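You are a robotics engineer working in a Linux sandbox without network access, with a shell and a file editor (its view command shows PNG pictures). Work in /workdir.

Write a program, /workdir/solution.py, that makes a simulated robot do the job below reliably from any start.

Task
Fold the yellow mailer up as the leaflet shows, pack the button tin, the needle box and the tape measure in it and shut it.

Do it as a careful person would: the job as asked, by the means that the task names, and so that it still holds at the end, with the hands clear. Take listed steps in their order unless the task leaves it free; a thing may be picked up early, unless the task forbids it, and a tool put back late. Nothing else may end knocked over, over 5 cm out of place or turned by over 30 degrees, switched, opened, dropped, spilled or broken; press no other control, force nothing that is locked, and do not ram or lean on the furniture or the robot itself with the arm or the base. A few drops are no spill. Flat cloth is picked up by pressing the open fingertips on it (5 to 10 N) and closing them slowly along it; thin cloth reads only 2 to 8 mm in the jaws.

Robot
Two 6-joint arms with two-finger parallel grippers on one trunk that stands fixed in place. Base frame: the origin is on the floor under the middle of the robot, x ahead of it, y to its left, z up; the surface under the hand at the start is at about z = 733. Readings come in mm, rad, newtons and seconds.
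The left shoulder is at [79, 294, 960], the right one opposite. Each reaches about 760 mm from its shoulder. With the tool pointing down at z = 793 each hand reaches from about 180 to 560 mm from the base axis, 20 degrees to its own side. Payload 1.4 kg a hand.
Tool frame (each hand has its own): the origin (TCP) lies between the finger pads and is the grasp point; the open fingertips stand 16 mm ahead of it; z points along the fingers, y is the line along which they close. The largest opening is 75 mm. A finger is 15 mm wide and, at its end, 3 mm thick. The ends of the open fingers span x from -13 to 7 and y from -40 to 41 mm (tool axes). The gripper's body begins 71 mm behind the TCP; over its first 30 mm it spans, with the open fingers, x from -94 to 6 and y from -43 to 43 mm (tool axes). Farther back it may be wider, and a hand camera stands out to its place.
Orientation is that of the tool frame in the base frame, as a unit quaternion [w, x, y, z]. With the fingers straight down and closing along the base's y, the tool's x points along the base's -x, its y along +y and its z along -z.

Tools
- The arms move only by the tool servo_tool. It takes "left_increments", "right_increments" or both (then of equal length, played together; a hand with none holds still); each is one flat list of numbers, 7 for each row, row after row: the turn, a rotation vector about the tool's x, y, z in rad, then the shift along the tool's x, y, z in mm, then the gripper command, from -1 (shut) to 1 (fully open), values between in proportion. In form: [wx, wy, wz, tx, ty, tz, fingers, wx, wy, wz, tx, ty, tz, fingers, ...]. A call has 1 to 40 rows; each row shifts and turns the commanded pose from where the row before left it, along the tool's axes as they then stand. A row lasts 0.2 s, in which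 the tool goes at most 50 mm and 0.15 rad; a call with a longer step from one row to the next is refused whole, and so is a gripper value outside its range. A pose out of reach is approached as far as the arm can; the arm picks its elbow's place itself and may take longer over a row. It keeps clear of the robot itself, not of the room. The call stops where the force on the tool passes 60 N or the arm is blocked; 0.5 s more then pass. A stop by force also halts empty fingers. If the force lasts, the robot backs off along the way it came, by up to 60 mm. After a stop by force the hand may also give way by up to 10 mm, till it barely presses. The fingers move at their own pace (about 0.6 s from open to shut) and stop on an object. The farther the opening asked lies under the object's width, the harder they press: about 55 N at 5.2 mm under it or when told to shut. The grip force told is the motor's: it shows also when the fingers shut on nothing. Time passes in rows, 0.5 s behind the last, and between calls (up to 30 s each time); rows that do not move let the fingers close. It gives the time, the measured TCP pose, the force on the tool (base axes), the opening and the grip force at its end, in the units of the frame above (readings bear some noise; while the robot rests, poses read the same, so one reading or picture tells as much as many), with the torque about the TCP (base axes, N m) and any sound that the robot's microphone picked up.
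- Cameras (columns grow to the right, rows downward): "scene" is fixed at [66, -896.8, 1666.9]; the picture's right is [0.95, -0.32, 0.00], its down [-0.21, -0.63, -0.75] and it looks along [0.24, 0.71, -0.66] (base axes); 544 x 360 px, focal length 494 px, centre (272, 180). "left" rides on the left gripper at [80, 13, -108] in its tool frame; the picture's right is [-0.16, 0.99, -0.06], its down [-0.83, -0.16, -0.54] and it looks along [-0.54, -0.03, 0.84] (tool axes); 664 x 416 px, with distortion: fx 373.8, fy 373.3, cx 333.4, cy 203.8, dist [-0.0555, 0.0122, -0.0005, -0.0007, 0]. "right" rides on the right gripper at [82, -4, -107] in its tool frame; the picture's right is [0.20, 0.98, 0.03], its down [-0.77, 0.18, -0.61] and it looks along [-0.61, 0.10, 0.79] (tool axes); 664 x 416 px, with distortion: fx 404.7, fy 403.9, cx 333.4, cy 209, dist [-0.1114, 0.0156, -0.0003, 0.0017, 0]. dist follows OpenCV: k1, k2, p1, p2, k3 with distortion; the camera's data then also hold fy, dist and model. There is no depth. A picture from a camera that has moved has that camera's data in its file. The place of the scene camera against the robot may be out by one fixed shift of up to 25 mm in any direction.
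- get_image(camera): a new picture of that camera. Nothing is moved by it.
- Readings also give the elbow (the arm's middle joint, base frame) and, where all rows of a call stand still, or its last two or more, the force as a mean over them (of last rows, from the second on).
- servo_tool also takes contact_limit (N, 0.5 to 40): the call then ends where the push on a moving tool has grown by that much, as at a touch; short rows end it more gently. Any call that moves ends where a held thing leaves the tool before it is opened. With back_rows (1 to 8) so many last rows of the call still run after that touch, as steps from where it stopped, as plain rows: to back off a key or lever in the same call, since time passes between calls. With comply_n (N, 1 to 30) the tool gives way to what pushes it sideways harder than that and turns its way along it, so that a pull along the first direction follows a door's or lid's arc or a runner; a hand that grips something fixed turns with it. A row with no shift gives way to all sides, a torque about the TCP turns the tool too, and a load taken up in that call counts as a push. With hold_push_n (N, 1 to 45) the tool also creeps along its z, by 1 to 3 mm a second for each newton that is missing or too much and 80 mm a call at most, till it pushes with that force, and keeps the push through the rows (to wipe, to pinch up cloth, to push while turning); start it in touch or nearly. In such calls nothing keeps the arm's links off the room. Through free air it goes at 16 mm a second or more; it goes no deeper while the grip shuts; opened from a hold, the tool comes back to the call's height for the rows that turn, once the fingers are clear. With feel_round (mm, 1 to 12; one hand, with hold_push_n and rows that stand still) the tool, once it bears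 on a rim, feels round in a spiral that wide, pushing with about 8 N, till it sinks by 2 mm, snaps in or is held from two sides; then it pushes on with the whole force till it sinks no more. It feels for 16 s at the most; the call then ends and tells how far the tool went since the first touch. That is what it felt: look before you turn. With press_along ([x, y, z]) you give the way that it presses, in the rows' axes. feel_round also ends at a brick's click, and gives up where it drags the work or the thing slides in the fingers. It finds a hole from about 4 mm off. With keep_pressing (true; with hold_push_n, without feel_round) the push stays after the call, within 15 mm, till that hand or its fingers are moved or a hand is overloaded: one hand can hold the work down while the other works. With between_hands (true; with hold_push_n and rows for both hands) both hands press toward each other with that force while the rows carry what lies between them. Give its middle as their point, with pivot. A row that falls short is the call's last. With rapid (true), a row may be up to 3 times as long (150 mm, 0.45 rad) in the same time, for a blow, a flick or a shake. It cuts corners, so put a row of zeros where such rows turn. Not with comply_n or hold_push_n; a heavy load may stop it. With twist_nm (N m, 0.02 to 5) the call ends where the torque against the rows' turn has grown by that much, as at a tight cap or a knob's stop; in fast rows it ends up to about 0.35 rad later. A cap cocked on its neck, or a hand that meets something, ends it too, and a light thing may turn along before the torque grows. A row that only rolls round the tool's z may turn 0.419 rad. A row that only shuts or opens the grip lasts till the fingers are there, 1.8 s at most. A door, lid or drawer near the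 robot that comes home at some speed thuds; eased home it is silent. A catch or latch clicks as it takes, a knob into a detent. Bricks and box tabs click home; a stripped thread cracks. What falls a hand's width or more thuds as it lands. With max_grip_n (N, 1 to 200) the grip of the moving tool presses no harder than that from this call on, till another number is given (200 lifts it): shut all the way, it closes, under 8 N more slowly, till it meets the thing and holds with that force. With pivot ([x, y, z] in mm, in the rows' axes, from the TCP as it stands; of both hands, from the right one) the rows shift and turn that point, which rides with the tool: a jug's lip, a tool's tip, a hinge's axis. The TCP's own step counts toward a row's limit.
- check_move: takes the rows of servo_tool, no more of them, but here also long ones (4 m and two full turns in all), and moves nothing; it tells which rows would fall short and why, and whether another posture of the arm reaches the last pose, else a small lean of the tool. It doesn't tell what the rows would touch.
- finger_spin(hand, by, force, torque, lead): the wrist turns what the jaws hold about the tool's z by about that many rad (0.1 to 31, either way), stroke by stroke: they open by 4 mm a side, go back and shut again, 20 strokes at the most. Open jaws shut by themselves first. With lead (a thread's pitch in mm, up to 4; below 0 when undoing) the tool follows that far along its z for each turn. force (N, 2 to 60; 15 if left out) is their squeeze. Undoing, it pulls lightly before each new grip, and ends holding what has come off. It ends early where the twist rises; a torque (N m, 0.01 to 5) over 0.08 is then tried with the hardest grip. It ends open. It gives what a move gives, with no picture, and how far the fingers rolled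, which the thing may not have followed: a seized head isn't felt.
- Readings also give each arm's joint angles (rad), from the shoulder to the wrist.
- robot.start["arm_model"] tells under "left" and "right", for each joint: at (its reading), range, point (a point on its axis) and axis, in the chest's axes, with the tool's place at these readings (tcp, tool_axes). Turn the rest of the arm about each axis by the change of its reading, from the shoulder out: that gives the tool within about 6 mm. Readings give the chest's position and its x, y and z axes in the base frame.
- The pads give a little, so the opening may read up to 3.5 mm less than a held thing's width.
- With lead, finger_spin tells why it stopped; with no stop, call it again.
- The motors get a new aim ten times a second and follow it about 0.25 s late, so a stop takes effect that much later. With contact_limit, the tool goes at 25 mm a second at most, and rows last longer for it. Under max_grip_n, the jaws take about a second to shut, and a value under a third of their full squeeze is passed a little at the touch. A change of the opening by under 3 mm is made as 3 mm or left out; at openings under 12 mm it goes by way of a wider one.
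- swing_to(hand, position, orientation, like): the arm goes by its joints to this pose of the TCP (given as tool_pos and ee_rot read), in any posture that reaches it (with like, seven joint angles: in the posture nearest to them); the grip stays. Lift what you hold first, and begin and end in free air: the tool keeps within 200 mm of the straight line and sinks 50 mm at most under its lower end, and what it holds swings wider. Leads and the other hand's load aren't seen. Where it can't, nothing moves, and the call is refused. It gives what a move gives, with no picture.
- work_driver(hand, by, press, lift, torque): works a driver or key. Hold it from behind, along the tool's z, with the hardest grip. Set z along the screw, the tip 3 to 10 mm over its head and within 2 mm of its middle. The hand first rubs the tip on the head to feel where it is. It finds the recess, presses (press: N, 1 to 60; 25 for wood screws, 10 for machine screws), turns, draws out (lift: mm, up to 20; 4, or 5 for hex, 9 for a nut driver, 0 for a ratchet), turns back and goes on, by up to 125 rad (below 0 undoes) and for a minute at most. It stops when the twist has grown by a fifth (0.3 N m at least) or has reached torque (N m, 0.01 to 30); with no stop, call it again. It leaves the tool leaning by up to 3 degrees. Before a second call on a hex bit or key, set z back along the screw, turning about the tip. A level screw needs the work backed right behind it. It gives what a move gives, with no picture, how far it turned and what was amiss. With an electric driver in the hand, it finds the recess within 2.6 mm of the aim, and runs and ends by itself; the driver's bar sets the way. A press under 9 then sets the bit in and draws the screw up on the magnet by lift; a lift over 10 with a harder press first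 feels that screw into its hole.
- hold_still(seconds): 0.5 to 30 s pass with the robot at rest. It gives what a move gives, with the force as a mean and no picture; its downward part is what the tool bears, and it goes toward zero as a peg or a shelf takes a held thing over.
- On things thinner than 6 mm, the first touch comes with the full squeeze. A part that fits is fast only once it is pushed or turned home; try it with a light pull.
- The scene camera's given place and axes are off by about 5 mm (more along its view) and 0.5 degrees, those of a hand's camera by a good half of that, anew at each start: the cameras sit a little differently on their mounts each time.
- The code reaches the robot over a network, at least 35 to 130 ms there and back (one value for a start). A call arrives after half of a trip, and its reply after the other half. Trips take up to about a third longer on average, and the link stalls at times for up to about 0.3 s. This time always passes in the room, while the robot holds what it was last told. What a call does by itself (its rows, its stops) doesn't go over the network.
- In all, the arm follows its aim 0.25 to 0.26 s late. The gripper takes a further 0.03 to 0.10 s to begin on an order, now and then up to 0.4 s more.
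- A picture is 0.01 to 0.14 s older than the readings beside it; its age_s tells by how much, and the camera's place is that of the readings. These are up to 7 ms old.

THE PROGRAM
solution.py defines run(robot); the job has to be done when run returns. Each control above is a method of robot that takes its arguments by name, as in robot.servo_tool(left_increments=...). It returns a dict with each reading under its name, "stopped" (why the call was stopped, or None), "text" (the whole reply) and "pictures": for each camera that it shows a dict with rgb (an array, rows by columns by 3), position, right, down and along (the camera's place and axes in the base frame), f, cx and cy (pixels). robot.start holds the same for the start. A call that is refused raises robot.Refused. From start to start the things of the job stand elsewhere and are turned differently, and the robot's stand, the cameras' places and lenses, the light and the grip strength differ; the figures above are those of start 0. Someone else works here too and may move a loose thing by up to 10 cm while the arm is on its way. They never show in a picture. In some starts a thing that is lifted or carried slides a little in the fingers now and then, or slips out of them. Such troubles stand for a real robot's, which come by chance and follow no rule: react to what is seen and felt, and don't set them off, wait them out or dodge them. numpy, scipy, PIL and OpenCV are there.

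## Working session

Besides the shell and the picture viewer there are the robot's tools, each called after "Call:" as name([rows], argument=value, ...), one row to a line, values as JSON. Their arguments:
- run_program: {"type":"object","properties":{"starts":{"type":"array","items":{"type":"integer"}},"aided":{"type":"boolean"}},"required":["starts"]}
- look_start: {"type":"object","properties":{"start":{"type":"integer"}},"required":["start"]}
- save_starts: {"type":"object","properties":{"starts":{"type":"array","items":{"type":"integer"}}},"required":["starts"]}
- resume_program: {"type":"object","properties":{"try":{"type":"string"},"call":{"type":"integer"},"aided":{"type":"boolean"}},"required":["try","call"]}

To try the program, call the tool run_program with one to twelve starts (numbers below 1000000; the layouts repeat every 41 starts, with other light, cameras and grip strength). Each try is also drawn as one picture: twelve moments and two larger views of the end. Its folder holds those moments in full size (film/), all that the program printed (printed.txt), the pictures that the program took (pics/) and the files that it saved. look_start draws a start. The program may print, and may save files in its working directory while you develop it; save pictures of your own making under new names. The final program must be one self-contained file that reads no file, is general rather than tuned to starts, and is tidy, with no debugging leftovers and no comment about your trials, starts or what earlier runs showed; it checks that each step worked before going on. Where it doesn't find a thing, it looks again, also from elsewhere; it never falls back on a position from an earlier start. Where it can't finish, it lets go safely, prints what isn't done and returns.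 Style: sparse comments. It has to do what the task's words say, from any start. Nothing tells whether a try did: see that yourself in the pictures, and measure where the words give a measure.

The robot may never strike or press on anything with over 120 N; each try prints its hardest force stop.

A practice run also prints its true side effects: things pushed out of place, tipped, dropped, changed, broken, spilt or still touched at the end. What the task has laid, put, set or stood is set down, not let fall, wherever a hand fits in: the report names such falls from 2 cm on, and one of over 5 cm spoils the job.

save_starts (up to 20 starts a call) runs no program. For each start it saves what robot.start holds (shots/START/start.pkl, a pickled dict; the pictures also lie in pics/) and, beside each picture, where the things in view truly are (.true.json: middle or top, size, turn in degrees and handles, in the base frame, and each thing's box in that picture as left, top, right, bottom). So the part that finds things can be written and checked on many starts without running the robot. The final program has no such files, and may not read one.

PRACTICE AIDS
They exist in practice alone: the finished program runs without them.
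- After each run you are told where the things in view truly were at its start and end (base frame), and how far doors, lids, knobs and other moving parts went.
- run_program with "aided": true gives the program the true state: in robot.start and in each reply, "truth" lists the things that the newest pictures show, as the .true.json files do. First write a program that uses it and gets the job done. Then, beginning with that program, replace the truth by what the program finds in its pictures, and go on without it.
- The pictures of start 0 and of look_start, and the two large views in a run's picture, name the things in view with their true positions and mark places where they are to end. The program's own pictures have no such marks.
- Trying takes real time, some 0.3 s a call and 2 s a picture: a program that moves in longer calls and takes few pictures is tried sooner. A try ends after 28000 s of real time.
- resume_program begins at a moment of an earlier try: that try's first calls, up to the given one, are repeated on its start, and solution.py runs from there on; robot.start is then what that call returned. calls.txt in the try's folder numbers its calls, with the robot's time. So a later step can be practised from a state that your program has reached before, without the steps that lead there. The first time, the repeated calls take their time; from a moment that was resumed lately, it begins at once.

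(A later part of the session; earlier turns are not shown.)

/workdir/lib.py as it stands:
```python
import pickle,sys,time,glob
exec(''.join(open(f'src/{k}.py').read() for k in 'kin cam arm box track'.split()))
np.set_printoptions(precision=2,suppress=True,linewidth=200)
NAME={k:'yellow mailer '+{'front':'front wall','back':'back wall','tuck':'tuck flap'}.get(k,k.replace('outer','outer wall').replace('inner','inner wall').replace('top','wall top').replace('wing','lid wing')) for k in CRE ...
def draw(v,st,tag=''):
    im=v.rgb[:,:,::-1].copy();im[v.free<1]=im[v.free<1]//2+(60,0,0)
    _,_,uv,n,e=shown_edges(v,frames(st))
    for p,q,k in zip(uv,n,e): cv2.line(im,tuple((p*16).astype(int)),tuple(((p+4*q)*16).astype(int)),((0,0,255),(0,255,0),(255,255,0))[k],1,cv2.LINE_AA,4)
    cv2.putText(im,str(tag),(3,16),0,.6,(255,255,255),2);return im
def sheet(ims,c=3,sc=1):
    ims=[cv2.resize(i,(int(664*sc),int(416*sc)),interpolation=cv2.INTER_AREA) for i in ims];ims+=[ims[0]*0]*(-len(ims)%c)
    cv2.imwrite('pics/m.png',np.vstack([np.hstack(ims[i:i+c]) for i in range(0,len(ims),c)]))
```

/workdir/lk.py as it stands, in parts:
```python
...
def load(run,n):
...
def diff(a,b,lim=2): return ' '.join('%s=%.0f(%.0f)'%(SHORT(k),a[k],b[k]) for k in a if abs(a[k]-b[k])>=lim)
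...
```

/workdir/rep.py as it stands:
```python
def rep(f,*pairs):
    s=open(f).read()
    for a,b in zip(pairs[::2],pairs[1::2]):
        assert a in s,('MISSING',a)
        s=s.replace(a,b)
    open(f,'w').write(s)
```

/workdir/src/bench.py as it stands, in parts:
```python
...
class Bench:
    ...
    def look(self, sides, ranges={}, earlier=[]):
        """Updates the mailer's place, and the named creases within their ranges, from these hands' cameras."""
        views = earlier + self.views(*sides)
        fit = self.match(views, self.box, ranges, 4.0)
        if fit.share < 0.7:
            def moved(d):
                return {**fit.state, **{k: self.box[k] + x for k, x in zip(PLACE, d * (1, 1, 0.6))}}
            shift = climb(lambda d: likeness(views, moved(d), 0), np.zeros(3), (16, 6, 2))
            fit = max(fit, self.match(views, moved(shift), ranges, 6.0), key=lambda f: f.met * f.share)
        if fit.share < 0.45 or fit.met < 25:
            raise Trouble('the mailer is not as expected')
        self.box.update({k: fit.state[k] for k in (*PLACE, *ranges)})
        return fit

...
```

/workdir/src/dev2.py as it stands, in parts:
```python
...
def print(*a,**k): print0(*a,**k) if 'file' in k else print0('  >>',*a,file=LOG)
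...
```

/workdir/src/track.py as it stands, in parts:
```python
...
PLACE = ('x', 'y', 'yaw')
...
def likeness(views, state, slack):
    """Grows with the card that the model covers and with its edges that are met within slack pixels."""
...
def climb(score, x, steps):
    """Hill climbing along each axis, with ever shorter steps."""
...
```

```bash
cd /workdir && grep -E ' [0-9]+ 0\.[0-6][0-9]:|FAILED:' runs/107*/log.txt runs/100*/log.txt | cut -c6-150; python3 - <<'E'
from lk import *
for run,n in(('107_start2',447),('107_start39',405)):
    d=load(run,n);V=d['views'];b=d['before'];tr=d['true']
    print(diff(b,tr),[round(likeness(V,s,k)) for s in(b,d['after'],{**b,**{k:tr[k] for k in PLACE}}) for k in(0,5)])
    for base in(b,d['after']):
        mv=lambda x:{**base,**{k:b[k]+e for k,e in zip(PLACE,x*(1,1,.6))}};t=time.time()
        x=climb(lambda x:likeness(V,mv(x),0),np.zeros(3),(16,6,2));print('  ',diff(mv(x),tr),round(likeness(V,mv(x),0)),time.time()-t)
E
```

```text
107_start2/log.txt: 447  685s fold_side 195 0.62: Ro=~87 Rt=34~83 Ri=2~70 LbE=102 box(388,0,-99) err(-4,-14,0) l e(-2,5,4) P(0,0,-16) g2
107_start2/log.txt: 449  689s fold_side 214 0.60: f=80~79 box(391,1,-99) err(-1,-13,1) l e(-2,5,4) P(0,0,-16) g2
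107_start3/log.txt: 661 1032s fold_side 201 0.48: Ro=~38 Rt=35~72 Ri=69~32 RfE=79 Lo=7 LbE=84 box(401,-17,-87) err(6,22,3) tilt7 l e(33,-8,1) P(0
107_start3/log.txt: 729 1138s look_round 657 0.68: f=78~78 b=~49 Ro=50 Rt=41 Ri=64 RfE=86 LfE=77 box(401,-9,-88) err(0,0,1)
107_start4/log.txt: 929 1434s fold_side FAILED: Ro=~54 Rt=16~55 Ri=74~57 Lo=7 LbE=83 box(406,-11,-85) err(10,34,2) tilt7 l e(32,-10,2) P(0,0,-16)
107_start4/log.txt:1167 1798s fold_side FAILED: Ro=~54 Rt=23~54 Ri=76~51 RfE=79 Lo=7 LbE=84 box(412,-6,-87) err(8,35,1) tilt7 l e(35,-7,3) P(0,0,
107_start8/log.txt:1052 1676s fold_side 259 0.56: f=81~81 Rt=37 box(401,5,-90) err(-1,0,0) l e(0,-5,-3) P(0,0,-16) g2
100_start0/log.txt: 853 1397s look_round 594 0.63: b=~44 Ro=42 Rt=15 Ri=76 box(389,-6,-89) err(1,0,0)
100_start1/log.txt: 850 1421s look_round FAILED: b=90~90 Rt=83 Ri=96 Lo=86 Lt=23 Li=115 box(395,-3,-90) err(107,-25,1) tilt49 r e(-64,-12,6) P(0,
100_start1/log.txt: 879 1456s look_round FAILED: f=86 b=44~90 Ro=46 Rt=27 RbE=86 Lo=90 Lt=59 Li=120 LbE=85 box(743,508,-176) err(328,-122,-6)
100_start2/log.txt: 897 1339s look_round 752 0.68: lid=35~53 tuck=59~103 box(347,97,-99) err(6,-2,-2)
100_start2/log.txt: 931 1382s tuck_in FAILED: lid=18~58 tuck=83~115 box(347,97,-99) err(66,-5,-7) tilt8 r e(13,-27,-26) P(0,-5,-5) g54 l e(1,0,0)
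100_start2/log.txt:1000 1468s tuck_in 187 0.59: lid=52~53 tuck=124~119 box(325,114,-123) err(3,3,0) r e(-2,-5,4) P(0,-6,-6) g54 l e(1,-1,-1) P(0,
100_start2/log.txt:1028 1500s look_round FAILED: lid=35~56 tuck=72~120 box(319,118,-123) err(78,-41,-13) r e(8,-4,-7) P(0,0,0) g75 l e(-1,10,16) 
100_start3/log.txt: 292  418s look_round FAILED: box(435,0,-90) err(46,-2,-2) tilt39
100_start3/log.txt: 320  451s look_round FAILED: b=40 box(415,7,-93) err(26,5,-5) tilt39
100_start3/log.txt: 334  465s look_round FAILED: f=0~1 b=~42 box(415,7,-93) err(26,5,-5) tilt39
100_start3/log.txt: 362  509s look_round FAILED: f=0~1 b=~42 box(436,5,-89) err(48,3,-1) tilt39
100_start3/log.txt: 376  526s look_round FAILED: f=0~1 b=~42 box(436,5,-89) err(48,3,-1) tilt39
100_start3/log.txt: 404  570s look_round FAILED: f=0~1 b=~42 box(437,3,-89) err(48,1,-1) tilt39
100_start4/log.txt: 300  427s look_round FAILED: box(435,0,-90) err(45,2,1) tilt39
100_start4/log.txt: 328  458s look_round FAILED: b=40 box(416,-5,-86) err(26,-4,5) tilt39
100_start4/log.txt: 342  472s look_round FAILED: f=0~1 b=~42 box(416,-5,-86) err(26,-4,5) tilt39
100_start4/log.txt: 370  515s look_round FAILED: f=0~1 b=~42 box(401,0,-91) err(10,2,0) tilt39
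100_start4/log.txt: 384  533s look_round FAILED: f=0~1 b=~42 box(401,0,-91) err(10,2,0) tilt39
100_start4/log.txt: 412  575s look_round FAILED: f=0~1 b=~42 box(421,-9,-83) err(31,-7,8) tilt39
100_start9/log.txt: 294  403s look_round FAILED: b=38 box(435,0,-90) err(20,5,-1) tilt37
100_start9/log.txt: 322  434s look_round FAILED: box(427,-3,-90) err(12,2,0) tilt37
100_start9/log.txt: 336  448s look_round FAILED: f=0~1 b=38~41 box(427,-3,-90) err(12,2,0) tilt37
100_start9/log.txt: 364  491s look_round FAILED: f=0~1 b=38~41 box(427,-4,-90) err(12,1,0) tilt37
100_start9/log.txt: 378  508s look_round FAILED: f=0~1 b=38~41 box(427,-4,-90) err(12,1,0) tilt37
100_start9/log.txt: 406  551s look_round FAILED: f=0~1 b=38~41 box(426,-4,-89) err(12,1,0) tilt37
x=407(392) y=-1(14) yaw=-89(-100) Ro=52(0) Rt=42(34) RbE=92(89) LbE=92(102) [386, 395, 436, 539, 480, 632]
   Ro=52(0) Rt=42(34) RbE=92(89) LbE=92(102) 480 0.024042844772338867
   y=9(14) Ro=87(0) Rt=83(34) Ri=70(2) RbE=92(89) LbE=92(102) 447 0.04561567306518555
x=413(402) y=4(14) yaw=-89(-96) Ro=52(0) Rt=42(39) LbE=93(98) [664, 696, 732, 927, 725, 928]
   Ro=52(0) Rt=42(39) LbE=93(98) 734 0.04069924354553223
   Ro=53(0) Rt=8(39) Ri=34(2) LbE=93(98) 732 0.04044747352600098
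```

```bash
cd /workdir && python3 - <<'E'
from rep import rep
rep('src/bench.py',"""        if fit.share < 0.7:
            def moved(d):
                return {**fit.state, **{k: self.box[k] + x for k, x in zip(PLACE, d * (1, 1, 0.6))}}
""","""        for state in (self.box, fit.state) if fit.share < 0.72 else ():
            def moved(d):
                return {**state, **{k: self.box[k] + x for k, x in zip(PLACE, d * (1, 1, 0.6))}}
""")
E
LIMIT=1300 sh b.sh 99 "+raise_side" scene; python3 lk.py 107_start2 447; cat b.sh; grep -n "^STOP\|^TRACE\|^LIMIT\|^CAMS" solution.py
```

```text
447 274 0.78 before x=407(392) y=-1(14) yaw=-89(-100) Ro=52(0) Rt=42(34) RbE=92(89) LbE=92(102) | after Ro=53(0) Ri=-1(2) LbE=92(102)
# b.sh [STOP [TRACE [CAMS]]] dev build; b.sh final
P="kin cam arm box rig track sight table bench setup walls sides pack lid job"
for k in $P; do [ -f src/$k.py ] && cat src/$k.py; done > solution.py
[ "$1" = final ] || { cat src/dev2.py; echo "LIMIT=${LIMIT:-0};STOP=${1:-99};TRACE='$2'.split();CAMS='${3:-scene}'.split()"; } >> solution.py
python3 -m py_compile solution.py
2003:LIMIT=1300;STOP=99;TRACE='+raise_side'.split();CAMS='scene'.split()
```

Call:
run_program(starts=[1,2,3,4,8,39,5,6,10,11], aided=true)

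```text
start 1: the program ran to its end; ended at 1218 s after 844 calls; force stops 0; side effects: none; picture: runs/109_start1/film.png
truly, at the start (base frame, mm): yellow mailer middle [433.0, 0.0, 728.0], turned -83.0 degrees; button tin middle [448.0, 339.0, 739.0], turned -164.0 degrees; yellow mailer inside top [437.0, 1.0, 730.0], turned -83.0 degrees; needle box middle [546.0, 213.0, 738.0], turned 33.0 degrees; tape measure middle [559.0, -429.0, 736.0], turned 149.0 degrees; yellow mailer right front ear middle [364.0, -131.0, 728.0], turned to -0.0 degrees (shut 90.0, open 0.0); yellow mailer front wall middle [348.0, -11.0, 728.0], turned to 0.0 degrees (shut 90.0, open 0.0); yellow mailer right outer wall middle [449.0, -125.0, 728.0], turned to -0.0 degrees (shut 90.0, open 0.0); yellow mailer right wall top middle [453.0, -155.0, 728.0], turned to 0.0 degrees (shut 90.0, open 0.0); yellow mailer right inner wall middle [457.0, -186.0, 728.0], turned to 0.0 degrees (shut 90.0, open 0.0); yellow mailer left front ear middle [333.0, 109.0, 728.0], turned to -0.0 degrees (shut 90.0, open 0.0); yellow mailer right back ear middle [533.0, -109.0, 728.0], turned to 0.0 degrees (shut 90.0, open 0.0); yellow mailer back wall middle [519.0, 11.0, 728.0], turned to -0.0 degrees (shut 90.0, open 0.0); yellow mailer left outer wall middle [417.0, 125.0, 728.0], turned to -0.0 degrees (shut 90.0, open 0.0); yellow mailer left wall top middle [413.0, 156.0, 728.0], turned to 0.0 degrees (shut 90.0, open 0.0); yellow mailer left back ear middle [503.0, 131.0, 728.0], turned to 0.0 degrees (shut 90.0, open 0.0)
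truly, at the end (base frame, mm): yellow mailer middle [413.0, -4.0, 728.0], turned -88.0 degrees; yellow mailer right wall top middle [416.0, -99.0, 783.0], turned to 91.5 degrees (shut 90.0, open 0.0); yellow mailer left wall top middle [409.0, 91.0, 783.0], turned to 93.5 degrees (shut 90.0, open 0.0); yellow mailer right outer wall middle [416.0, -102.0, 756.0], turned to 89.5 degrees (shut 90.0, open 0.0); yellow mailer left outer wall middle [409.0, 94.0, 756.0], turned to 89.5 degrees (shut 90.0, open 0.0); yellow mailer right lid wing middle [415.0, -91.0, 761.0], turned to 88.9 degrees (shut 90.0, open 0.0); yellow mailer left lid wing middle [410.0, 83.0, 761.0], turned to 88.9 degrees (shut 90.0, open 0.0); yellow mailer right inner wall middle [416.0, -95.0, 756.0], turned to 87.8 degrees (shut 90.0, open 0.0); yellow mailer left inner wall middle [410.0, 87.0, 756.0], turned to 85.7 degrees (shut 90.0, open 0.0); yellow mailer lid middle [413.0, -4.0, 781.0], turned to 91.2 degrees (shut 90.0, open 0.0); yellow mailer front wall middle [353.0, -6.0, 756.0], turned to 89.3 degrees (shut 90.0, open 0.0); yellow mailer tuck flap middle [356.0, -6.0, 755.0], turned to 88.3 degrees (shut 90.0, open 0.0); yellow mailer back wall middle [471.0, -2.0, 756.0], turned to 91.1 degrees (shut 90.0, open 0.0)
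truly, parts that move: yellow mailer right front ear turns from 90 (shut) to 0 (open) degrees: -0 at the start, -27.9 to 158.6 on the way, 89.5 at the end; yellow mailer front wall turns from 90 (shut) to 0 (open) degrees: 0 at the start, 0 to 146.7 on the way, 89.3 at the end; yellow mailer right outer wall turns from 90 (shut) to 0 (open) degrees: -0 at the start, -0 to 90.5 on the way, 89.5 at the end; yellow mailer right wall top turns from 90 (shut) to 0 (open) degrees: 0 at the start, 0 to 99.2 on the way, 91.5 at the end; yellow mailer right inner wall turns from 90 (shut) to 0 (open) degrees: 0 at the start, 0 to 103.4 on the way, 87.8 at the end; yellow mailer left front ear turns from 90 (shut) to 0 (open) degrees: -0 at the start, -27.9 to 156.7 on the way, 89.5 at the end; yellow mailer right back ear turns from 90 (shut) to 0 (open) degrees: 0 at the start, 0 to 153.7 on the way, 89.5 at the end; yellow mailer back wall turns from 90 (shut) to 0 (open) degrees: -0 at the start, -0 to 91.4 on the way, 91.1 at the end

start 2: the program ran to its end; ended at 1879 s after 1229 calls; force stops 0; side effects: none; picture: runs/109_start2/film.png
truly, at the start (base frame, mm): yellow mailer middle [437.0, -53.0, 734.0], turned 151.0 degrees; button tin middle [419.0, -336.0, 743.0], turned -101.0 degrees; yellow mailer inside top [435.0, -57.0, 735.0], turned 151.0 degrees; needle box middle [426.0, 322.0, 742.0], turned 106.0 degrees; tape measure middle [273.0, 272.0, 742.0], turned -146.0 degrees; yellow mailer right back ear middle [289.0, -69.0, 734.0], turned to 0.0 degrees (shut 90.0, open 0.0); yellow mailer right lid wing middle [259.0, -152.0, 734.0], turned to 0.0 degrees (shut 90.0, open 0.0); yellow mailer back wall middle [394.0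, -129.0, 734.0], turned to -0.0 degrees (shut 90.0, open 0.0); yellow mailer lid middle [353.0, -203.0, 734.0], turned to -0.0 degrees (shut 90.0, open 0.0); yellow mailer right outer wall middle [327.0, 8.0, 734.0], turned to -0.0 degrees (shut 90.0, open 0.0); yellow mailer right wall top middle [300.0, 23.0, 734.0], turned to 0.0 degrees (shut 90.0, open 0.0); yellow mailer right inner wall middle [273.0, 38.0, 734.0], turned to 0.0 degrees (shut 90.0, open 0.0); yellow mailer right front ear middle [373.0, 80.0, 734.0], turned to -0.0 degrees (shut 90.0, open 0.0); yellow mailer tuck flap middle [313.0, -274.0, 734.0], turned to -0.0 degrees (shut 90.0, open 0.0); yellow mailer left lid wing middle [446.0, -257.0, 734.0], turned to 0.0 degrees (shut 90.0, open 0.0); yellow mailer left back ear middle [501.0, -187.0, 734.0], turned to 0.0 degrees (shut 90.0, open 0.0)
truly, at the end (base frame, mm): yellow mailer middle [456.0, 84.0, 734.0], turned -86.0 degrees; yellow mailer left wall top middle [449.0, 179.0, 789.0], turned to 82.2 degrees (shut 90.0, open 0.0); yellow mailer left lid wing middle [447.0, 171.0, 774.0], turned to 88.7 degrees (shut 90.0, open 0.0); yellow mailer left outer wall middle [448.0, 182.0, 762.0], turned to 89.5 degrees (shut 90.0, open 0.0); yellow mailer left inner wall middle [449.0, 175.0, 763.0], turned to 97.0 degrees (shut 90.0, open 0.0); yellow mailer lid middle [457.0, 84.0, 794.0], turned to 84.2 degrees (shut 90.0, open 0.0); yellow mailer tuck flap middle [400.0, 79.0, 775.0], turned to 94.8 degrees (shut 90.0, open 0.0); yellow mailer right wall top middle [463.0, -11.0, 789.0], turned to 92.8 degrees (shut 90.0, open 0.0); yellow mailer front wall middle [397.0, 79.0, 761.0], turned to 89.5 degrees (shut 90.0, open 0.0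); yellow mailer right lid wing middle [460.0, -4.0, 774.0], turned to 88.6 degrees (shut 90.0, open 0.0); yellow mailer right outer wall middle [463.0, -15.0, 762.0], turned to 89.5 degrees (shut 90.0, open 0.0); yellow mailer back wall middle [514.0, 88.0, 762.0], turned to 90.9 degrees (shut 90.0, open 0.0)
truly, parts that move: yellow mailer right back ear turns from 90 (shut) to 0 (open) degrees: 0 at the start, 0 to 154.7 on the way, 89.5 at the end; yellow mailer right lid wing turns from 90 (shut) to 0 (open) degrees: 0 at the start, -6.7 to 150.1 on the way, 88.6 at the end; yellow mailer back wall turns from 90 (shut) to 0 (open) degrees: -0 at the start, -0 to 91.4 on the way, 90.9 at the end; yellow mailer lid turns from 90 (shut) to 0 (open) degrees: -0 at the start, -3.7 to 91.5 on the way, 84.2 at the end; yellow mailer right outer wall turns from 90 (shut) to 0 (open) degrees: -0 at the start, -0 to 90.5 on the way, 89.5 at the end; yellow mailer right wall top turns from 90 (shut) to 0 (open) degrees: 0 at the start, 0 to 99.3 on the way, 92.8 at the end; yellow mailer right inner wall turns from 90 (shut) to 0 (open) degrees: 0 at the start, 0 to 98 on the way, 86.4 at the end; yellow mailer right front ear turns from 90 (shut) to 0 (open) degrees: -0 at the start, -27.9 to 154.9 on the way, 89.5 at the end

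start 3: the program ran to its end; ended at 1423 s after 945 calls; force stops 0; side effects: none; picture: runs/109_start3/film.png
truly, at the start (base frame, mm): yellow mailer middle [318.0, -76.0, 722.0], turned -117.0 degrees; button tin middle [369.0, -339.0, 733.0], turned -159.0 degrees; yellow mailer inside top [322.0, -78.0, 724.0], turned -117.0 degrees; needle box middle [561.0, 268.0, 731.0], turned -28.0 degrees; tape measure middle [339.0, 230.0, 730.0], turned -120.0 degrees; yellow mailer left inner wall middle [404.0, 90.0, 722.0], turned to 0.0 degrees (shut 90.0, open 0.0); yellow mailer left wall top middle [390.0, 63.0, 722.0], turned to 0.0 degrees (shut 90.0, open 0.0); yellow mailer left front ear middle [298.0, 70.0, 722.0], turned to -0.0 degrees (shut 90.0, open 0.0); yellow mailer left outer wall middle [376.0, 35.0, 722.0], turned to -0.0 degrees (shut 90.0, open 0.0); yellow mailer front wall middle [241.0, -37.0, 722.0], turned to 0.0 degrees (shut 90.0, open 0.0); yellow mailer left back ear middle [449.0, -8.0, 722.0], turned to 0.0 degrees (shut 90.0, open 0.0); yellow mailer right front ear middle [187.0, -145.0, 722.0], turned to -0.0 degrees (shut 90.0, open 0.0); yellow mailer right outer wall middle [260.0, -188.0, 722.0], turned to -0.0 degrees (shut 90.0, open 0.0); yellow mailer right wall top middle [246.0, -216.0, 722.0], turned to 0.0 degrees (shut 90.0, open 0.0); yellow mailer back wall middle [395.0, -116.0, 722.0], turned to -0.0 degrees (shut 90.0, open 0.0); yellow mailer right inner wall middle [232.0, -243.0, 722.0], turned to 0.0 degrees (shut 90.0, open 0.0)
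truly, at the end (base frame, mm): yellow mailer middle [406.0, 2.0, 722.0], turned -87.0 degrees; yellow mailer left wall top middle [402.0, 97.0, 777.0], turned to 92.7 degrees (shut 90.0, open 0.0); yellow mailer right wall top middle [411.0, -93.0, 777.0], turned to 88.8 degrees (shut 90.0, open 0.0); yellow mailer left outer wall middle [402.0, 101.0, 750.0], turned to 89.5 degrees (shut 90.0, open 0.0); yellow mailer left lid wing middle [402.0, 90.0, 755.0], turned to 88.9 degrees (shut 90.0, open 0.0); yellow mailer right outer wall middle [411.0, -96.0, 750.0], turned to 89.5 degrees (shut 90.0, open 0.0); yellow mailer right lid wing middle [411.0, -85.0, 755.0], turned to 88.9 degrees (shut 90.0, open 0.0); yellow mailer left inner wall middle [402.0, 94.0, 750.0], turned to 86.6 degrees (shut 90.0, open 0.0); yellow mailer right inner wall middle [411.0, -89.0, 750.0], turned to 90.4 degrees (shut 90.0, open 0.0); yellow mailer lid middle [407.0, 2.0, 775.0], turned to 91.2 degrees (shut 90.0, open 0.0); yellow mailer front wall middle [347.0, -1.0, 749.0], turned to 89.3 degrees (shut 90.0, open 0.0); yellow mailer tuck flap middle [350.0, 0.0, 748.0], turned to 88.3 degrees (shut 90.0, open 0.0); yellow mailer back wall middle [465.0, 5.0, 750.0], turned to 91.1 degrees (shut 90.0, open 0.0)
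truly, parts that move: yellow mailer left inner wall turns from 90 (shut) to 0 (open) degrees: 0 at the start, 0 to 107.6 on the way, 86.6 at the end; yellow mailer left wall top turns from 90 (shut) to 0 (open) degrees: 0 at the start, 0 to 99 on the way, 92.7 at the end; yellow mailer left front ear turns from 90 (shut) to 0 (open) degrees: -0 at the start, -27.9 to 157.9 on the way, 89.5 at the end; yellow mailer left outer wall turns from 90 (shut) to 0 (open) degrees: -0 at the start, -0 to 90.5 on the way, 89.5 at the end; yellow mailer front wall turns from 90 (shut) to 0 (open) degrees: 0 at the start, 0 to 146.6 on the way, 89.3 at the end; yellow mailer left back ear turns from 90 (shut) to 0 (open) degrees: 0 at the start, 0 to 149.7 on the way, 89.5 at the end; yellow mailer right front ear turns from 90 (shut) to 0 (open) degrees: -0 at the start, -27.9 to 153.2 on the way, 89.5 at the end; yellow mailer right outer wall turns from 90 (shut) to 0 (open) degrees: -0 at the start, -0 to 90.5 on the way, 89.5 at the end

start 4: the program ran to its end; ended at 1198 s after 825 calls; force stops 0; side effects: none; picture: runs/109_start4/film.png
truly, at the start (base frame, mm): yellow mailer middle [360.0, 58.0, 727.0], turned -43.0 degrees; button tin middle [295.0, 305.0, 737.0], turned -67.0 degrees; yellow mailer inside top [363.0, 61.0, 729.0], turned -43.0 degrees; needle box middle [454.0, 328.0, 736.0], turned 26.0 degrees; tape measure middle [537.0, -203.0, 735.0], turned -159.0 degrees; yellow mailer left back ear middle [330.0, 203.0, 727.0], turned to 0.0 degrees (shut 90.0, open 0.0); yellow mailer front wall middle [301.0, -5.0, 727.0], turned to 0.0 degrees (shut 90.0, open 0.0); yellow mailer right front ear middle [390.0, -87.0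, 727.0], turned to -0.0 degrees (shut 90.0, open 0.0); yellow mailer left lid wing middle [400.0, 258.0, 727.0], turned to 0.0 degrees (shut 90.0, open 0.0); yellow mailer left wall top middle [245.0, 166.0, 727.0], turned to 0.0 degrees (shut 90.0, open 0.0); yellow mailer left outer wall middle [268.0, 145.0, 727.0], turned to -0.0 degrees (shut 90.0, open 0.0); yellow mailer left inner wall middle [223.0, 186.0, 727.0], turned to 0.0 degrees (shut 90.0, open 0.0); yellow mailer right outer wall middle [452.0, -28.0, 727.0], turned to -0.0 degrees (shut 90.0, open 0.0); yellow mailer back wall middle [419.0, 122.0, 727.0], turned to -0.0 degrees (shut 90.0, open 0.0); yellow mailer right wall top middle [474.0, -49.0, 727.0], turned to 0.0 degrees (shut 90.0, open 0.0); yellow mailer lid middle [477.0, 183.0, 727.0], turned to -0.0 degrees (shut 90.0, open 0.0)
truly, at the end (base frame, mm): yellow mailer middle [409.0, -9.0, 727.0], turned -89.0 degrees; button tin middle [428.0, 42.0, 740.0], turned -96.0 degrees; yellow mailer inside top [413.0, -9.0, 729.0], turned -89.0 degrees; needle box middle [404.0, -11.0, 739.0], turned 7.0 degrees; tape measure middle [430.0, -54.0, 738.0], turned -53.0 degrees; yellow mailer right wall top middle [410.0, -104.0, 784.0], turned to 69.7 degrees (shut 90.0, open 0.0); yellow mailer left wall top middle [408.0, 86.0, 783.0], turned to 80.5 degrees (shut 90.0, open 0.0); yellow mailer right front ear middle [376.0, -105.0, 755.0], turned to 89.5 degrees (shut 90.0, open 0.0); yellow mailer left front ear middle [373.0, 85.0, 755.0], turned to 89.5 degrees (shut 90.0, open 0.0); yellow mailer left lid wing middle [475.0, 99.0, 841.0], turned to 0.0 degrees (shut 90.0, open 0.0); yellow mailer right outer wall middle [410.0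, -108.0, 755.0], turned to 89.8 degrees (shut 90.0, open 0.0); yellow mailer right inner wall middle [410.0, -100.0, 758.0], turned to 108.5 degrees (shut 90.0, open 0.0); yellow mailer right lid wing middle [479.0, -115.0, 841.0], turned to 0.0 degrees (shut 90.0, open 0.0); yellow mailer left outer wall middle [408.0, 89.0, 755.0], turned to 89.5 degrees (shut 90.0, open 0.0); yellow mailer left inner wall middle [408.0, 82.0, 757.0], turned to 98.7 degrees (shut 90.0, open 0.0); yellow mailer right back ear middle [445.0, -104.0, 756.0], turned to 89.5 degrees (shut 90.0, open 0.0)
truly, parts that move: yellow mailer left back ear turns from 90 (shut) to 0 (open) degrees: 0 at the start, 0 to 152.4 on the way, 89.5 at the end; yellow mailer front wall turns from 90 (shut) to 0 (open) degrees: 0 at the start, 0 to 147.8 on the way, 87.4 at the end; yellow mailer right front ear turns from 90 (shut) to 0 (open) degrees: -0 at the start, -32.3 to 149.1 on the way, 89.5 at the end; yellow mailer left lid wing turns from 90 (shut) to 0 (open) degrees: 0 at the start, 0 to 0 on the way, 0 at the end; yellow mailer left wall top turns from 90 (shut) to 0 (open) degrees: 0 at the start, 0 to 91.7 on the way, 80.5 at the end; yellow mailer left outer wall turns from 90 (shut) to 0 (open) degrees: -0 at the start, -0 to 90.5 on the way, 89.5 at the end; yellow mailer left inner wall turns from 90 (shut) to 0 (open) degrees: 0 at the start, 0 to 104.3 on the way, 98.7 at the end; yellow mailer right outer wall turns from 90 (shut) to 0 (open) degrees: -0 at the start, -0 to 90.5 on the way, 89.8 at the end

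start 8: the program ran to its end; ended at 1297 s after 873 calls; force stops 0; side effects: none; picture: runs/109_start8/film.png
truly, at the start (base frame, mm): yellow mailer middle [353.0, -96.0, 737.0], turned -76.0 degrees; button tin middle [445.0, 303.0, 748.0], turned 2.0 degrees; yellow mailer inside top [356.0, -95.0, 739.0], turned -76.0 degrees; needle box middle [254.0, 182.0, 746.0], turned -10.0 degrees; tape measure middle [679.0, -266.0, 745.0], turned 151.0 degrees; yellow mailer right outer wall middle [384.0, -218.0, 737.0], turned to -0.0 degrees (shut 90.0, open 0.0); yellow mailer right front ear middle [300.0, -234.0, 737.0], turned to -0.0 degrees (shut 90.0, open 0.0); yellow mailer left inner wall middle [306.0, 85.0, 737.0], turned to 0.0 degrees (shut 90.0, open 0.0); yellow mailer right wall top middle [391.0, -248.0, 737.0], turned to 0.0 degrees (shut 90.0, open 0.0); yellow mailer left wall top middle [314.0, 56.0, 737.0], turned to 0.0 degrees (shut 90.0, open 0.0); yellow mailer right inner wall middle [399.0, -278.0, 737.0], turned to 0.0 degrees (shut 90.0, open 0.0); yellow mailer left outer wall middle [321.0, 26.0, 737.0], turned to -0.0 degrees (shut 90.0, open 0.0); yellow mailer front wall middle [269.0, -117.0, 737.0], turned to 0.0 degrees (shut 90.0, open 0.0); yellow mailer right back ear middle [465.0, -192.0, 737.0], turned to 0.0 degrees (shut 90.0, open 0.0); yellow mailer left back ear middle [405.0, 42.0, 737.0], turned to 0.0 degrees (shut 90.0, open 0.0); yellow mailer left front ear middle [240.0, 0.0, 737.0], turned to -0.0 degrees (shut 90.0, open 0.0)
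truly, at the end (base frame, mm): yellow mailer middle [409.0, -1.0, 737.0], turned -85.0 degrees; yellow mailer left wall top middle [400.0, 94.0, 792.0], turned to 92.5 degrees (shut 90.0, open 0.0); yellow mailer right wall top middle [418.0, -95.0, 793.0], turned to 80.4 degrees (shut 90.0, open 0.0); yellow mailer left outer wall middle [399.0, 98.0, 765.0], turned to 89.5 degrees (shut 90.0, open 0.0); yellow mailer right outer wall middle [418.0, -99.0, 765.0], turned to 89.6 degrees (shut 90.0, open 0.0); yellow mailer left inner wall middle [400.0, 90.0, 765.0], turned to 86.7 degrees (shut 90.0, open 0.0); yellow mailer right lid wing middle [417.0, -88.0, 770.0], turned to 88.9 degrees (shut 90.0, open 0.0); yellow mailer right inner wall middle [417.0, -92.0, 766.0], turned to 98.8 degrees (shut 90.0, open 0.0); yellow mailer lid middle [409.0, -1.0, 790.0], turned to 91.0 degrees (shut 90.0, open 0.0); yellow mailer front wall middle [349.0, -6.0, 765.0], turned to 89.1 degrees (shut 90.0, open 0.0); yellow mailer tuck flap middle [352.0, -6.0, 764.0], turned to 88.6 degrees (shut 90.0, open 0.0); yellow mailer back wall middle [467.0, 5.0, 765.0], turned to 91.3 degrees (shut 90.0, open 0.0)
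truly, parts that move: yellow mailer right outer wall turns from 90 (shut) to 0 (open) degrees: -0 at the start, -0 to 90.5 on the way, 89.6 at the end; yellow mailer right front ear turns from 90 (shut) to 0 (open) degrees: -0 at the start, -27.9 to 148.1 on the way, 89.5 at the end; yellow mailer left inner wall turns from 90 (shut) to 0 (open) degrees: 0 at the start, 0 to 109.5 on the way, 86.7 at the end; yellow mailer right wall top turns from 90 (shut) to 0 (open) degrees: 0 at the start, 0 to 99.3 on the way, 80.4 at the end; yellow mailer left wall top turns from 90 (shut) to 0 (open) degrees: 0 at the start, 0 to 99 on the way, 92.5 at the end; yellow mailer right inner wall turns from 90 (shut) to 0 (open) degrees: 0 at the start, 0 to 108.5 on the way, 98.8 at the end; yellow mailer left outer wall turns from 90 (shut) to 0 (open) degrees: -0 at the start, -0 to 90.5 on the way, 89.5 at the end; yellow mailer front wall turns from 90 (shut) to 0 (open) degrees: 0 at the start, 0 to 146.8 on the way, 89.1 at the end

start 39: the program ran to its end; ended at 1365 s after 918 calls; force stops 0; side effects: none; picture: runs/109_start39/film.png
truly, at the start (base frame, mm): yellow mailer middle [322.0, -16.0, 722.0], turned -4.0 degrees; button tin middle [330.0, -239.0, 733.0], turned -27.0 degrees; yellow mailer inside top [322.0, -12.0, 724.0], turned -4.0 degrees; needle box middle [427.0, 341.0, 730.0], turned 53.0 degrees; tape measure middle [234.0, 400.0, 730.0], turned -136.0 degrees; yellow mailer front wall middle [315.0, -102.0, 722.0], turned to 0.0 degrees (shut 90.0, open 0.0); yellow mailer tuck flap middle [340.0, 236.0, 722.0], turned to -0.0 degrees (shut 90.0, open 0.0); yellow mailer lid middle [334.0, 155.0, 722.0], turned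 to -0.0 degrees (shut 90.0, open 0.0); yellow mailer right front ear middle [436.0, -110.0, 722.0], turned to -0.0 degrees (shut 90.0, open 0.0); yellow mailer left lid wing middle [228.0, 164.0, 722.0], turned to 0.0 degrees (shut 90.0, open 0.0); yellow mailer right lid wing middle [441.0, 149.0, 722.0], turned to 0.0 degrees (shut 90.0, open 0.0); yellow mailer right outer wall middle [447.0, -25.0, 722.0], turned to -0.0 degrees (shut 90.0, open 0.0); yellow mailer back wall middle [328.0, 71.0, 722.0], turned to -0.0 degrees (shut 90.0, open 0.0); yellow mailer left front ear middle [195.0, -92.0, 722.0], turned to -0.0 degrees (shut 90.0, open 0.0); yellow mailer left outer wall middle [196.0, -7.0, 722.0], turned to -0.0 degrees (shut 90.0, open 0.0); yellow mailer right wall top middle [478.0, -27.0, 722.0], turned to 0.0 degrees (shut 90.0, open 0.0)
truly, at the end (base frame, mm): yellow mailer middle [394.0, 0.0, 722.0], turned -85.0 degrees; yellow mailer left wall top middle [386.0, 95.0, 777.0], turned to 92.6 degrees (shut 90.0, open 0.0); yellow mailer right wall top middle [402.0, -95.0, 777.0], turned to 92.8 degrees (shut 90.0, open 0.0); yellow mailer left outer wall middle [386.0, 98.0, 750.0], turned to 89.5 degrees (shut 90.0, open 0.0); yellow mailer left inner wall middle [386.0, 91.0, 750.0], turned to 86.6 degrees (shut 90.0, open 0.0); yellow mailer right outer wall middle [403.0, -98.0, 750.0], turned to 89.5 degrees (shut 90.0, open 0.0); yellow mailer right lid wing middle [401.0, -87.0, 755.0], turned to 88.9 degrees (shut 90.0, open 0.0); yellow mailer right inner wall middle [402.0, -91.0, 750.0], turned to 86.5 degrees (shut 90.0, open 0.0); yellow mailer lid middle [395.0, 0.0, 775.0], turned to 90.8 degrees (shut 90.0, open 0.0);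 yellow mailer front wall middle [335.0, -5.0, 749.0], turned to 89.1 degrees (shut 90.0, open 0.0); yellow mailer tuck flap middle [338.0, -5.0, 749.0], turned to 88.7 degrees (shut 90.0, open 0.0); yellow mailer back wall middle [452.0, 5.0, 750.0], turned to 91.3 degrees (shut 90.0, open 0.0); leaflet middle [720.0, 101.0, 853.0], turned -76.0 degrees
truly, parts that move: yellow mailer front wall turns from 90 (shut) to 0 (open) degrees: 0 at the start, 0 to 145.7 on the way, 89.1 at the end; yellow mailer tuck flap turns from 90 (shut) to 0 (open) degrees: -0 at the start, -0.3 to 132.8 on the way, 88.7 at the end; yellow mailer lid turns from 90 (shut) to 0 (open) degrees: -0 at the start, -3.4 to 91 on the way, 90.8 at the end; yellow mailer right front ear turns from 90 (shut) to 0 (open) degrees: -0 at the start, -26.3 to 155.2 on the way, 89.5 at the end; yellow mailer left lid wing turns from 90 (shut) to 0 (open) degrees: 0 at the start, -0.8 to 148.8 on the way, 88.9 at the end; yellow mailer right lid wing turns from 90 (shut) to 0 (open) degrees: 0 at the start, -6.4 to 148.9 on the way, 88.9 at the end; yellow mailer right outer wall turns from 90 (shut) to 0 (open) degrees: -0 at the start, -0 to 90.5 on the way, 89.5 at the end; yellow mailer back wall turns from 90 (shut) to 0 (open) degrees: -0 at the start, -0 to 91.5 on the way, 91.3 at the end

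start 5: the program ran to its end; ended at 232 s after 183 calls; force stops 0; side effects: none; picture: runs/109_start5/film.png
truly, at the start (base frame, mm): yellow mailer middle [391.0, -244.0, 727.0], turned 21.0 degrees; button tin middle [266.0, 151.0, 737.0], turned 96.0 degrees; yellow mailer inside top [389.0, -241.0, 728.0], turned 21.0 degrees; needle box middle [343.0, 87.0, 735.0], turned 140.0 degrees; tape measure middle [327.0, -454.0, 735.0], turned 141.0 degrees; yellow mailer left wall top middle [245.0, -301.0, 727.0], turned to 0.0 degrees (shut 90.0, open 0.0); yellow mailer left outer wall middle [273.0, -290.0, 727.0], turned to -0.0 degrees (shut 90.0, open 0.0); yellow mailer left inner wall middle [216.0, -312.0, 727.0], turned to 0.0 degrees (shut 90.0, open 0.0); yellow mailer tuck flap middle [300.0, -9.0, 727.0], turned to -0.0 degrees (shut 90.0, open 0.0); yellow mailer left front ear middle [309.0, -367.0, 727.0], turned to -0.0 degrees (shut 90.0, open 0.0); yellow mailer left back ear middle [247.0, -208.0, 727.0], turned to 0.0 degrees (shut 90.0, open 0.0); yellow mailer lid middle [329.0, -84.0, 727.0], turned to -0.0 degrees (shut 90.0, open 0.0); yellow mailer left lid wing middle [229.0, -122.0, 727.0], turned to 0.0 degrees (shut 90.0, open 0.0); yellow mailer front wall middle [422.0, -325.0, 727.0], turned to 0.0 degrees (shut 90.0, open 0.0); yellow mailer right lid wing middle [428.0, -44.0, 727.0], turned to 0.0 degrees (shut 90.0, open 0.0); yellow mailer back wall middle [360.0, -163.0, 727.0], turned to -0.0 degrees (shut 90.0, open 0.0)
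truly, at the end (base frame, mm): yellow mailer middle [336.0, -98.0, 727.0], turned 22.0 degrees; button tin middle [393.0, 394.0, 737.0], turned 177.0 degrees; yellow mailer inside top [334.0, -95.0, 728.0], turned 22.0 degrees; tape measure middle [406.0, -461.0, 735.0], turned 177.0 degrees; yellow mailer left front ear middle [254.0, -222.0, 727.0], turned to 0.0 degrees (shut 90.0, open 0.0); yellow mailer tuck flap middle [243.0, 137.0, 727.0], turned to 0.0 degrees (shut 90.0, open 0.0); yellow mailer left outer wall middle [218.0, -145.0, 727.0], turned to -0.0 degrees (shut 90.0, open 0.0); yellow mailer left wall top middle [190.0, -156.0, 727.0], turned to 0.0 degrees (shut 90.0, open 0.0); yellow mailer left inner wall middle [161.0, -167.0, 727.0], turned to 0.0 degrees (shut 90.0, open 0.0); yellow mailer lid middle [272.0, 61.0, 727.0], turned to 0.0 degrees (shut 90.0, open 0.0); yellow mailer front wall middle [367.0, -178.0, 727.0], turned to -0.0 degrees (shut 90.0, open 0.0); yellow mailer right lid wing middle [371.0, 102.0, 727.0], turned to 0.0 degrees (shut 90.0, open 0.0); yellow mailer left back ear middle [192.0, -64.0, 727.0], turned to 0.0 degrees (shut 90.0, open 0.0); yellow mailer left lid wing middle [172.0, 23.0, 727.0], turned to 0.0 degrees (shut 90.0, open 0.0); yellow mailer back wall middle [304.0, -18.0, 727.0], turned to -0.0 degrees (shut 90.0, open 0.0); yellow mailer right back ear middle [417.0, 25.0, 727.0], turned to 0.0 degrees (shut 90.0, open 0.0)
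truly, parts that move: yellow mailer left wall top turns from 90 (shut) to 0 (open) degrees: 0 at the start, 0 to 0 on the way, 0 at the end; yellow mailer left outer wall turns from 90 (shut) to 0 (open) degrees: -0 at the start, -0 to -0 on the way, -0 at the end; yellow mailer left inner wall turns from 90 (shut) to 0 (open) degrees: 0 at the start, 0 to 0 on the way, 0 at the end; yellow mailer tuck flap turns from 90 (shut) to 0 (open) degrees: -0 at the start, -0 to -0 on the way, 0 at the end; yellow mailer left front ear turns from 90 (shut) to 0 (open) degrees: -0 at the start, -0 to -0 on the way, 0 at the end; yellow mailer left back ear turns from 90 (shut) to 0 (open) degrees: 0 at the start, 0 to 0 on the way, 0 at the end; yellow mailer lid turns from 90 (shut) to 0 (open) degrees: -0 at the start, -0 to -0 on the way, 0 at the end; yellow mailer left lid wing turns from 90 (shut) to 0 (open) degrees: 0 at the start, 0 to 0 on the way, 0 at the end

start 6: the program ran to its end; ended at 1344 s after 916 calls; force stops 0; side effects: none; picture: runs/109_start6/film.png
truly, at the start (base frame, mm): yellow mailer middle [454.0, -165.0, 724.0], turned -90.0 degrees; button tin middle [509.0, 110.0, 734.0], turned -124.0 degrees; yellow mailer inside top [458.0, -165.0, 726.0], turned -90.0 degrees; needle box middle [326.0, 190.0, 732.0], turned -86.0 degrees; tape measure middle [598.0, -379.0, 733.0], turned -142.0 degrees; yellow mailer right front ear middle [368.0, -286.0, 724.0], turned to -0.0 degrees (shut 90.0, open 0.0); yellow mailer front wall middle [368.0, -165.0, 724.0], turned to 0.0 degrees (shut 90.0, open 0.0); yellow mailer right outer wall middle [453.0, -291.0, 724.0], turned to -0.0 degrees (shut 90.0, open 0.0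); yellow mailer right wall top middle [453.0, -322.0, 724.0], turned to 0.0 degrees (shut 90.0, open 0.0); yellow mailer right inner wall middle [453.0, -353.0, 724.0], turned to 0.0 degrees (shut 90.0, open 0.0); yellow mailer left front ear middle [370.0, -44.0, 724.0], turned to -0.0 degrees (shut 90.0, open 0.0); yellow mailer right back ear middle [539.0, -287.0, 724.0], turned to 0.0 degrees (shut 90.0, open 0.0); yellow mailer left inner wall middle [455.0, 22.0, 724.0], turned to 0.0 degrees (shut 90.0, open 0.0); yellow mailer left wall top middle [455.0, -9.0, 724.0], turned to 0.0 degrees (shut 90.0, open 0.0); yellow mailer back wall middle [541.0, -166.0, 724.0], turned to -0.0 degrees (shut 90.0, open 0.0); yellow mailer left outer wall middle [455.0, -39.0, 724.0], turned to -0.0 degrees (shut 90.0, open 0.0)
truly, at the end (base frame, mm): yellow mailer middle [413.0, 19.0, 724.0], turned -84.0 degrees; yellow mailer left wall top middle [402.0, 114.0, 779.0], turned to 92.5 degrees (shut 90.0, open 0.0); yellow mailer right wall top middle [423.0, -75.0, 779.0], turned to 92.0 degrees (shut 90.0, open 0.0); yellow mailer left outer wall middle [402.0, 117.0, 752.0], turned to 89.5 degrees (shut 90.0, open 0.0); yellow mailer left lid wing middle [403.0, 106.0, 758.0], turned to 88.8 degrees (shut 90.0, open 0.0); yellow mailer left inner wall middle [403.0, 110.0, 752.0], turned to 86.7 degrees (shut 90.0, open 0.0); yellow mailer right outer wall middle [423.0, -79.0, 752.0], turned to 89.5 degrees (shut 90.0, open 0.0); yellow mailer right lid wing middle [422.0, -68.0, 758.0], turned to 88.8 degrees (shut 90.0, open 0.0); yellow mailer right inner wall middle [422.0, -72.0, 752.0], turned to 87.2 degrees (shut 90.0, open 0.0); yellow mailer lid middle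 [413.0, 19.0, 778.0], turned to 90.7 degrees (shut 90.0, open 0.0); yellow mailer tuck flap middle [357.0, 13.0, 752.0], turned to 88.9 degrees (shut 90.0, open 0.0); yellow mailer front wall middle [354.0, 13.0, 752.0], turned to 89.4 degrees (shut 90.0, open 0.0); yellow mailer back wall middle [471.0, 26.0, 752.0], turned to 90.9 degrees (shut 90.0, open 0.0)
truly, parts that move: yellow mailer right front ear turns from 90 (shut) to 0 (open) degrees: -0 at the start, -27.9 to 154.9 on the way, 89.5 at the end; yellow mailer front wall turns from 90 (shut) to 0 (open) degrees: 0 at the start, 0 to 146.7 on the way, 89.4 at the end; yellow mailer right outer wall turns from 90 (shut) to 0 (open) degrees: -0 at the start, -0 to 90.5 on the way, 89.5 at the end; yellow mailer right wall top turns from 90 (shut) to 0 (open) degrees: 0 at the start, 0 to 99.4 on the way, 92 at the end; yellow mailer right inner wall turns from 90 (shut) to 0 (open) degrees: 0 at the start, 0 to 107.2 on the way, 87.2 at the end; yellow mailer left front ear turns from 90 (shut) to 0 (open) degrees: -0 at the start, -27.9 to 150.1 on the way, 89.5 at the end; yellow mailer right back ear turns from 90 (shut) to 0 (open) degrees: 0 at the start, 0 to 152.3 on the way, 89.5 at the end; yellow mailer left inner wall turns from 90 (shut) to 0 (open) degrees: 0 at the start, 0 to 110.5 on the way, 86.7 at the end

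start 10: the program ran to its end; ended at 1770 s after 1302 calls; force stops 0; side effects: none; picture: runs/109_start10/film.png
truly, at the start (base frame, mm): yellow mailer middle [466.0, -28.0, 731.0], turned -158.0 degrees; button tin middle [292.0, 313.0, 742.0], turned -30.0 degrees; yellow mailer inside top [467.0, -31.0, 733.0], turned -158.0 degrees; needle box middle [324.0, -347.0, 740.0], turned 170.0 degrees; tape measure middle [477.0, 232.0, 738.0], turned 135.0 degrees; yellow mailer right inner wall middle [292.0, -97.0, 731.0], turned to 0.0 degrees (shut 90.0, open 0.0); yellow mailer right wall top middle [320.0, -86.0, 731.0], turned to 0.0 degrees (shut 90.0, open 0.0); yellow mailer right outer wall middle [348.0, -74.0, 731.0], turned to -0.0 degrees (shut 90.0, open 0.0); yellow mailer right back ear middle [385.0, -152.0, 731.0], turned to 0.0 degrees (shut 90.0, open 0.0); yellow mailer right front ear middle [322.0, 7.0, 731.0], turned to -0.0 degrees (shut 90.0, open 0.0); yellow mailer right lid wing middle [430.0, -228.0, 731.0], turned to 0.0 degrees (shut 90.0, open 0.0); yellow mailer front wall middle [434.0, 52.0, 731.0], turned to 0.0 degrees (shut 90.0, open 0.0); yellow mailer back wall middle [498.0, -108.0, 731.0], turned to -0.0 degrees (shut 90.0, open 0.0); yellow mailer lid middle [529.0, -187.0, 731.0], turned to -0.0 degrees (shut 90.0, open 0.0); yellow mailer left front ear middle [547.0, 96.0, 731.0], turned to -0.0 degrees (shut 90.0, open 0.0); yellow mailer tuck flap middle [559.0, -263.0, 731.0], turned to -0.0 degrees (shut 90.0, open 0.0)
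truly, at the end (base frame, mm): yellow mailer middle [415.0, 2.0, 731.0], turned -87.0 degrees; button tin middle [432.0, 54.0, 745.0], turned -179.0 degrees; yellow mailer inside top [419.0, 2.0, 733.0], turned -87.0 degrees; needle box middle [414.0, -10.0, 743.0], turned -176.0 degrees; tape measure middle [405.0, 484.0, 738.0], turned 173.0 degrees; yellow mailer right wall top middle [421.0, -93.0, 786.0], turned to 92.0 degrees (shut 90.0, open 0.0); yellow mailer right front ear middle [388.0, -95.0, 757.0], turned to 89.5 degrees (shut 90.0, open 0.0); yellow mailer right lid wing middle [483.0, -101.0, 845.0], turned to -1.2 degrees (shut 90.0, open 0.0); yellow mailer right outer wall middle [421.0, -96.0, 759.0], turned to 89.5 degrees (shut 90.0, open 0.0); yellow mailer right inner wall middle [421.0, -89.0, 759.0], turned to 87.3 degrees (shut 90.0, open 0.0); yellow mailer front wall middle [356.0, -2.0, 758.0], turned to 90.0 degrees (shut 90.0, open 0.0); yellow mailer tuck flap middle [478.0, 6.0, 925.0], turned to -0.0 degrees (shut 90.0, open 0.0); yellow mailer lid middle [476.0, 6.0, 844.0], turned to -1.3 degrees (shut 90.0, open 0.0); yellow mailer back wall middle [474.0, 5.0, 759.0], turned to 89.8 degrees (shut 90.0, open 0.0); yellow mailer left lid wing middle [470.0, 112.0, 845.0], turned to 0.0 degrees (shut 90.0, open 0.0); yellow mailer left wall top middle [410.0, 97.0, 787.0], turned to 83.3 degrees (shut 90.0, open 0.0)
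truly, parts that move: yellow mailer right inner wall turns from 90 (shut) to 0 (open) degrees: 0 at the start, 0 to 107.9 on the way, 87.3 at the end; yellow mailer right wall top turns from 90 (shut) to 0 (open) degrees: 0 at the start, 0 to 99.4 on the way, 92 at the end; yellow mailer right outer wall turns from 90 (shut) to 0 (open) degrees: -0 at the start, -0 to 90.5 on the way, 89.5 at the end; yellow mailer right back ear turns from 90 (shut) to 0 (open) degrees: 0 at the start, 0 to 152.2 on the way, 89.5 at the end; yellow mailer right front ear turns from 90 (shut) to 0 (open) degrees: -0 at the start, -59.8 to 149.9 on the way, 89.5 at the end; yellow mailer right lid wing turns from 90 (shut) to 0 (open) degrees: 0 at the start, -3 to 0 on the way, -1.2 at the end; yellow mailer front wall turns from 90 (shut) to 0 (open) degrees: 0 at the start, 0 to 155.1 on the way, 90 at the end; yellow mailer back wall turns from 90 (shut) to 0 (open) degrees: -0 at the start, -0 to 91.7 on the way, 89.8 at the end

start 11: the program ran to its end; ended at 1363 s after 906 calls; force stops 0; side effects: none; picture: runs/109_start11/film.png
truly, at the start (base frame, mm): yellow mailer middle [417.0, -107.0, 741.0], turned -125.0 degrees; button tin middle [351.0, -388.0, 751.0], turned 146.0 degrees; yellow mailer inside top [420.0, -109.0, 742.0], turned -125.0 degrees; needle box middle [528.0, 241.0, 749.0], turned 44.0 degrees; tape measure middle [293.0, 161.0, 749.0], turned -6.0 degrees; yellow mailer right wall top middle [326.0, -235.0, 741.0], turned to 0.0 degrees (shut 90.0, open 0.0); yellow mailer right outer wall middle [344.0, -210.0, 741.0], turned to -0.0 degrees (shut 90.0, open 0.0); yellow mailer right inner wall middle [309.0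, -260.0, 741.0], turned to 0.0 degrees (shut 90.0, open 0.0); yellow mailer right front ear middle [277.0, -156.0, 741.0], turned to -0.0 degrees (shut 90.0, open 0.0); yellow mailer right back ear middle [417.0, -255.0, 741.0], turned to 0.0 degrees (shut 90.0, open 0.0); yellow mailer front wall middle [346.0, -57.0, 741.0], turned to 0.0 degrees (shut 90.0, open 0.0); yellow mailer back wall middle [487.0, -157.0, 741.0], turned to -0.0 degrees (shut 90.0, open 0.0); yellow mailer right lid wing middle [496.0, -294.0, 741.0], turned to 0.0 degrees (shut 90.0, open 0.0); yellow mailer lid middle [557.0, -205.0, 741.0], turned to -0.0 degrees (shut 90.0, open 0.0); yellow mailer left outer wall middle [489.0, -4.0, 741.0], turned to -0.0 degrees (shut 90.0, open 0.0); yellow mailer left front ear middle [417.0, 41.0, 741.0], turned to -0.0 degrees (shut 90.0, open 0.0)
truly, at the end (base frame, mm): yellow mailer middle [397.0, 1.0, 741.0], turned -87.0 degrees; yellow mailer left wall top middle [392.0, 96.0, 796.0], turned to 81.4 degrees (shut 90.0, open 0.0); yellow mailer right wall top middle [402.0, -94.0, 796.0], turned to 81.5 degrees (shut 90.0, open 0.0); yellow mailer left outer wall middle [392.0, 99.0, 769.0], turned to 89.6 degrees (shut 90.0, open 0.0); yellow mailer left inner wall middle [392.0, 92.0, 770.0], turned to 97.7 degrees (shut 90.0, open 0.0); yellow mailer right outer wall middle [402.0, -97.0, 769.0], turned to 89.6 degrees (shut 90.0, open 0.0); yellow mailer right lid wing middle [401.0, -86.0, 773.0], turned to 88.9 degrees (shut 90.0, open 0.0); yellow mailer right inner wall middle [402.0, -90.0, 770.0], turned to 97.6 degrees (shut 90.0, open 0.0); yellow mailer lid middle [397.0, 1.0, 793.0], turned to 91.0 degrees (shut 90.0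, open 0.0); yellow mailer front wall middle [338.0, -2.0, 768.0], turned to 89.2 degrees (shut 90.0, open 0.0); yellow mailer back wall middle [455.0, 4.0, 768.0], turned to 91.3 degrees (shut 90.0, open 0.0)
truly, parts that move: yellow mailer right wall top turns from 90 (shut) to 0 (open) degrees: 0 at the start, 0 to 99.4 on the way, 81.5 at the end; yellow mailer right outer wall turns from 90 (shut) to 0 (open) degrees: -0 at the start, -0 to 90.5 on the way, 89.6 at the end; yellow mailer right inner wall turns from 90 (shut) to 0 (open) degrees: 0 at the start, 0 to 109.4 on the way, 97.6 at the end; yellow mailer right front ear turns from 90 (shut) to 0 (open) degrees: -0 at the start, -27.9 to 152 on the way, 89.5 at the end; yellow mailer right back ear turns from 90 (shut) to 0 (open) degrees: 0 at the start, 0 to 152.6 on the way, 89.5 at the end; yellow mailer front wall turns from 90 (shut) to 0 (open) degrees: 0 at the start, 0 to 146.2 on the way, 89.2 at the end; yellow mailer back wall turns from 90 (shut) to 0 (open) degrees: -0 at the start, -0 to 91.4 on the way, 91.3 at the end; yellow mailer right lid wing turns from 90 (shut) to 0 (open) degrees: 0 at the start, 0 to 151.5 on the way, 88.9 at the end
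```

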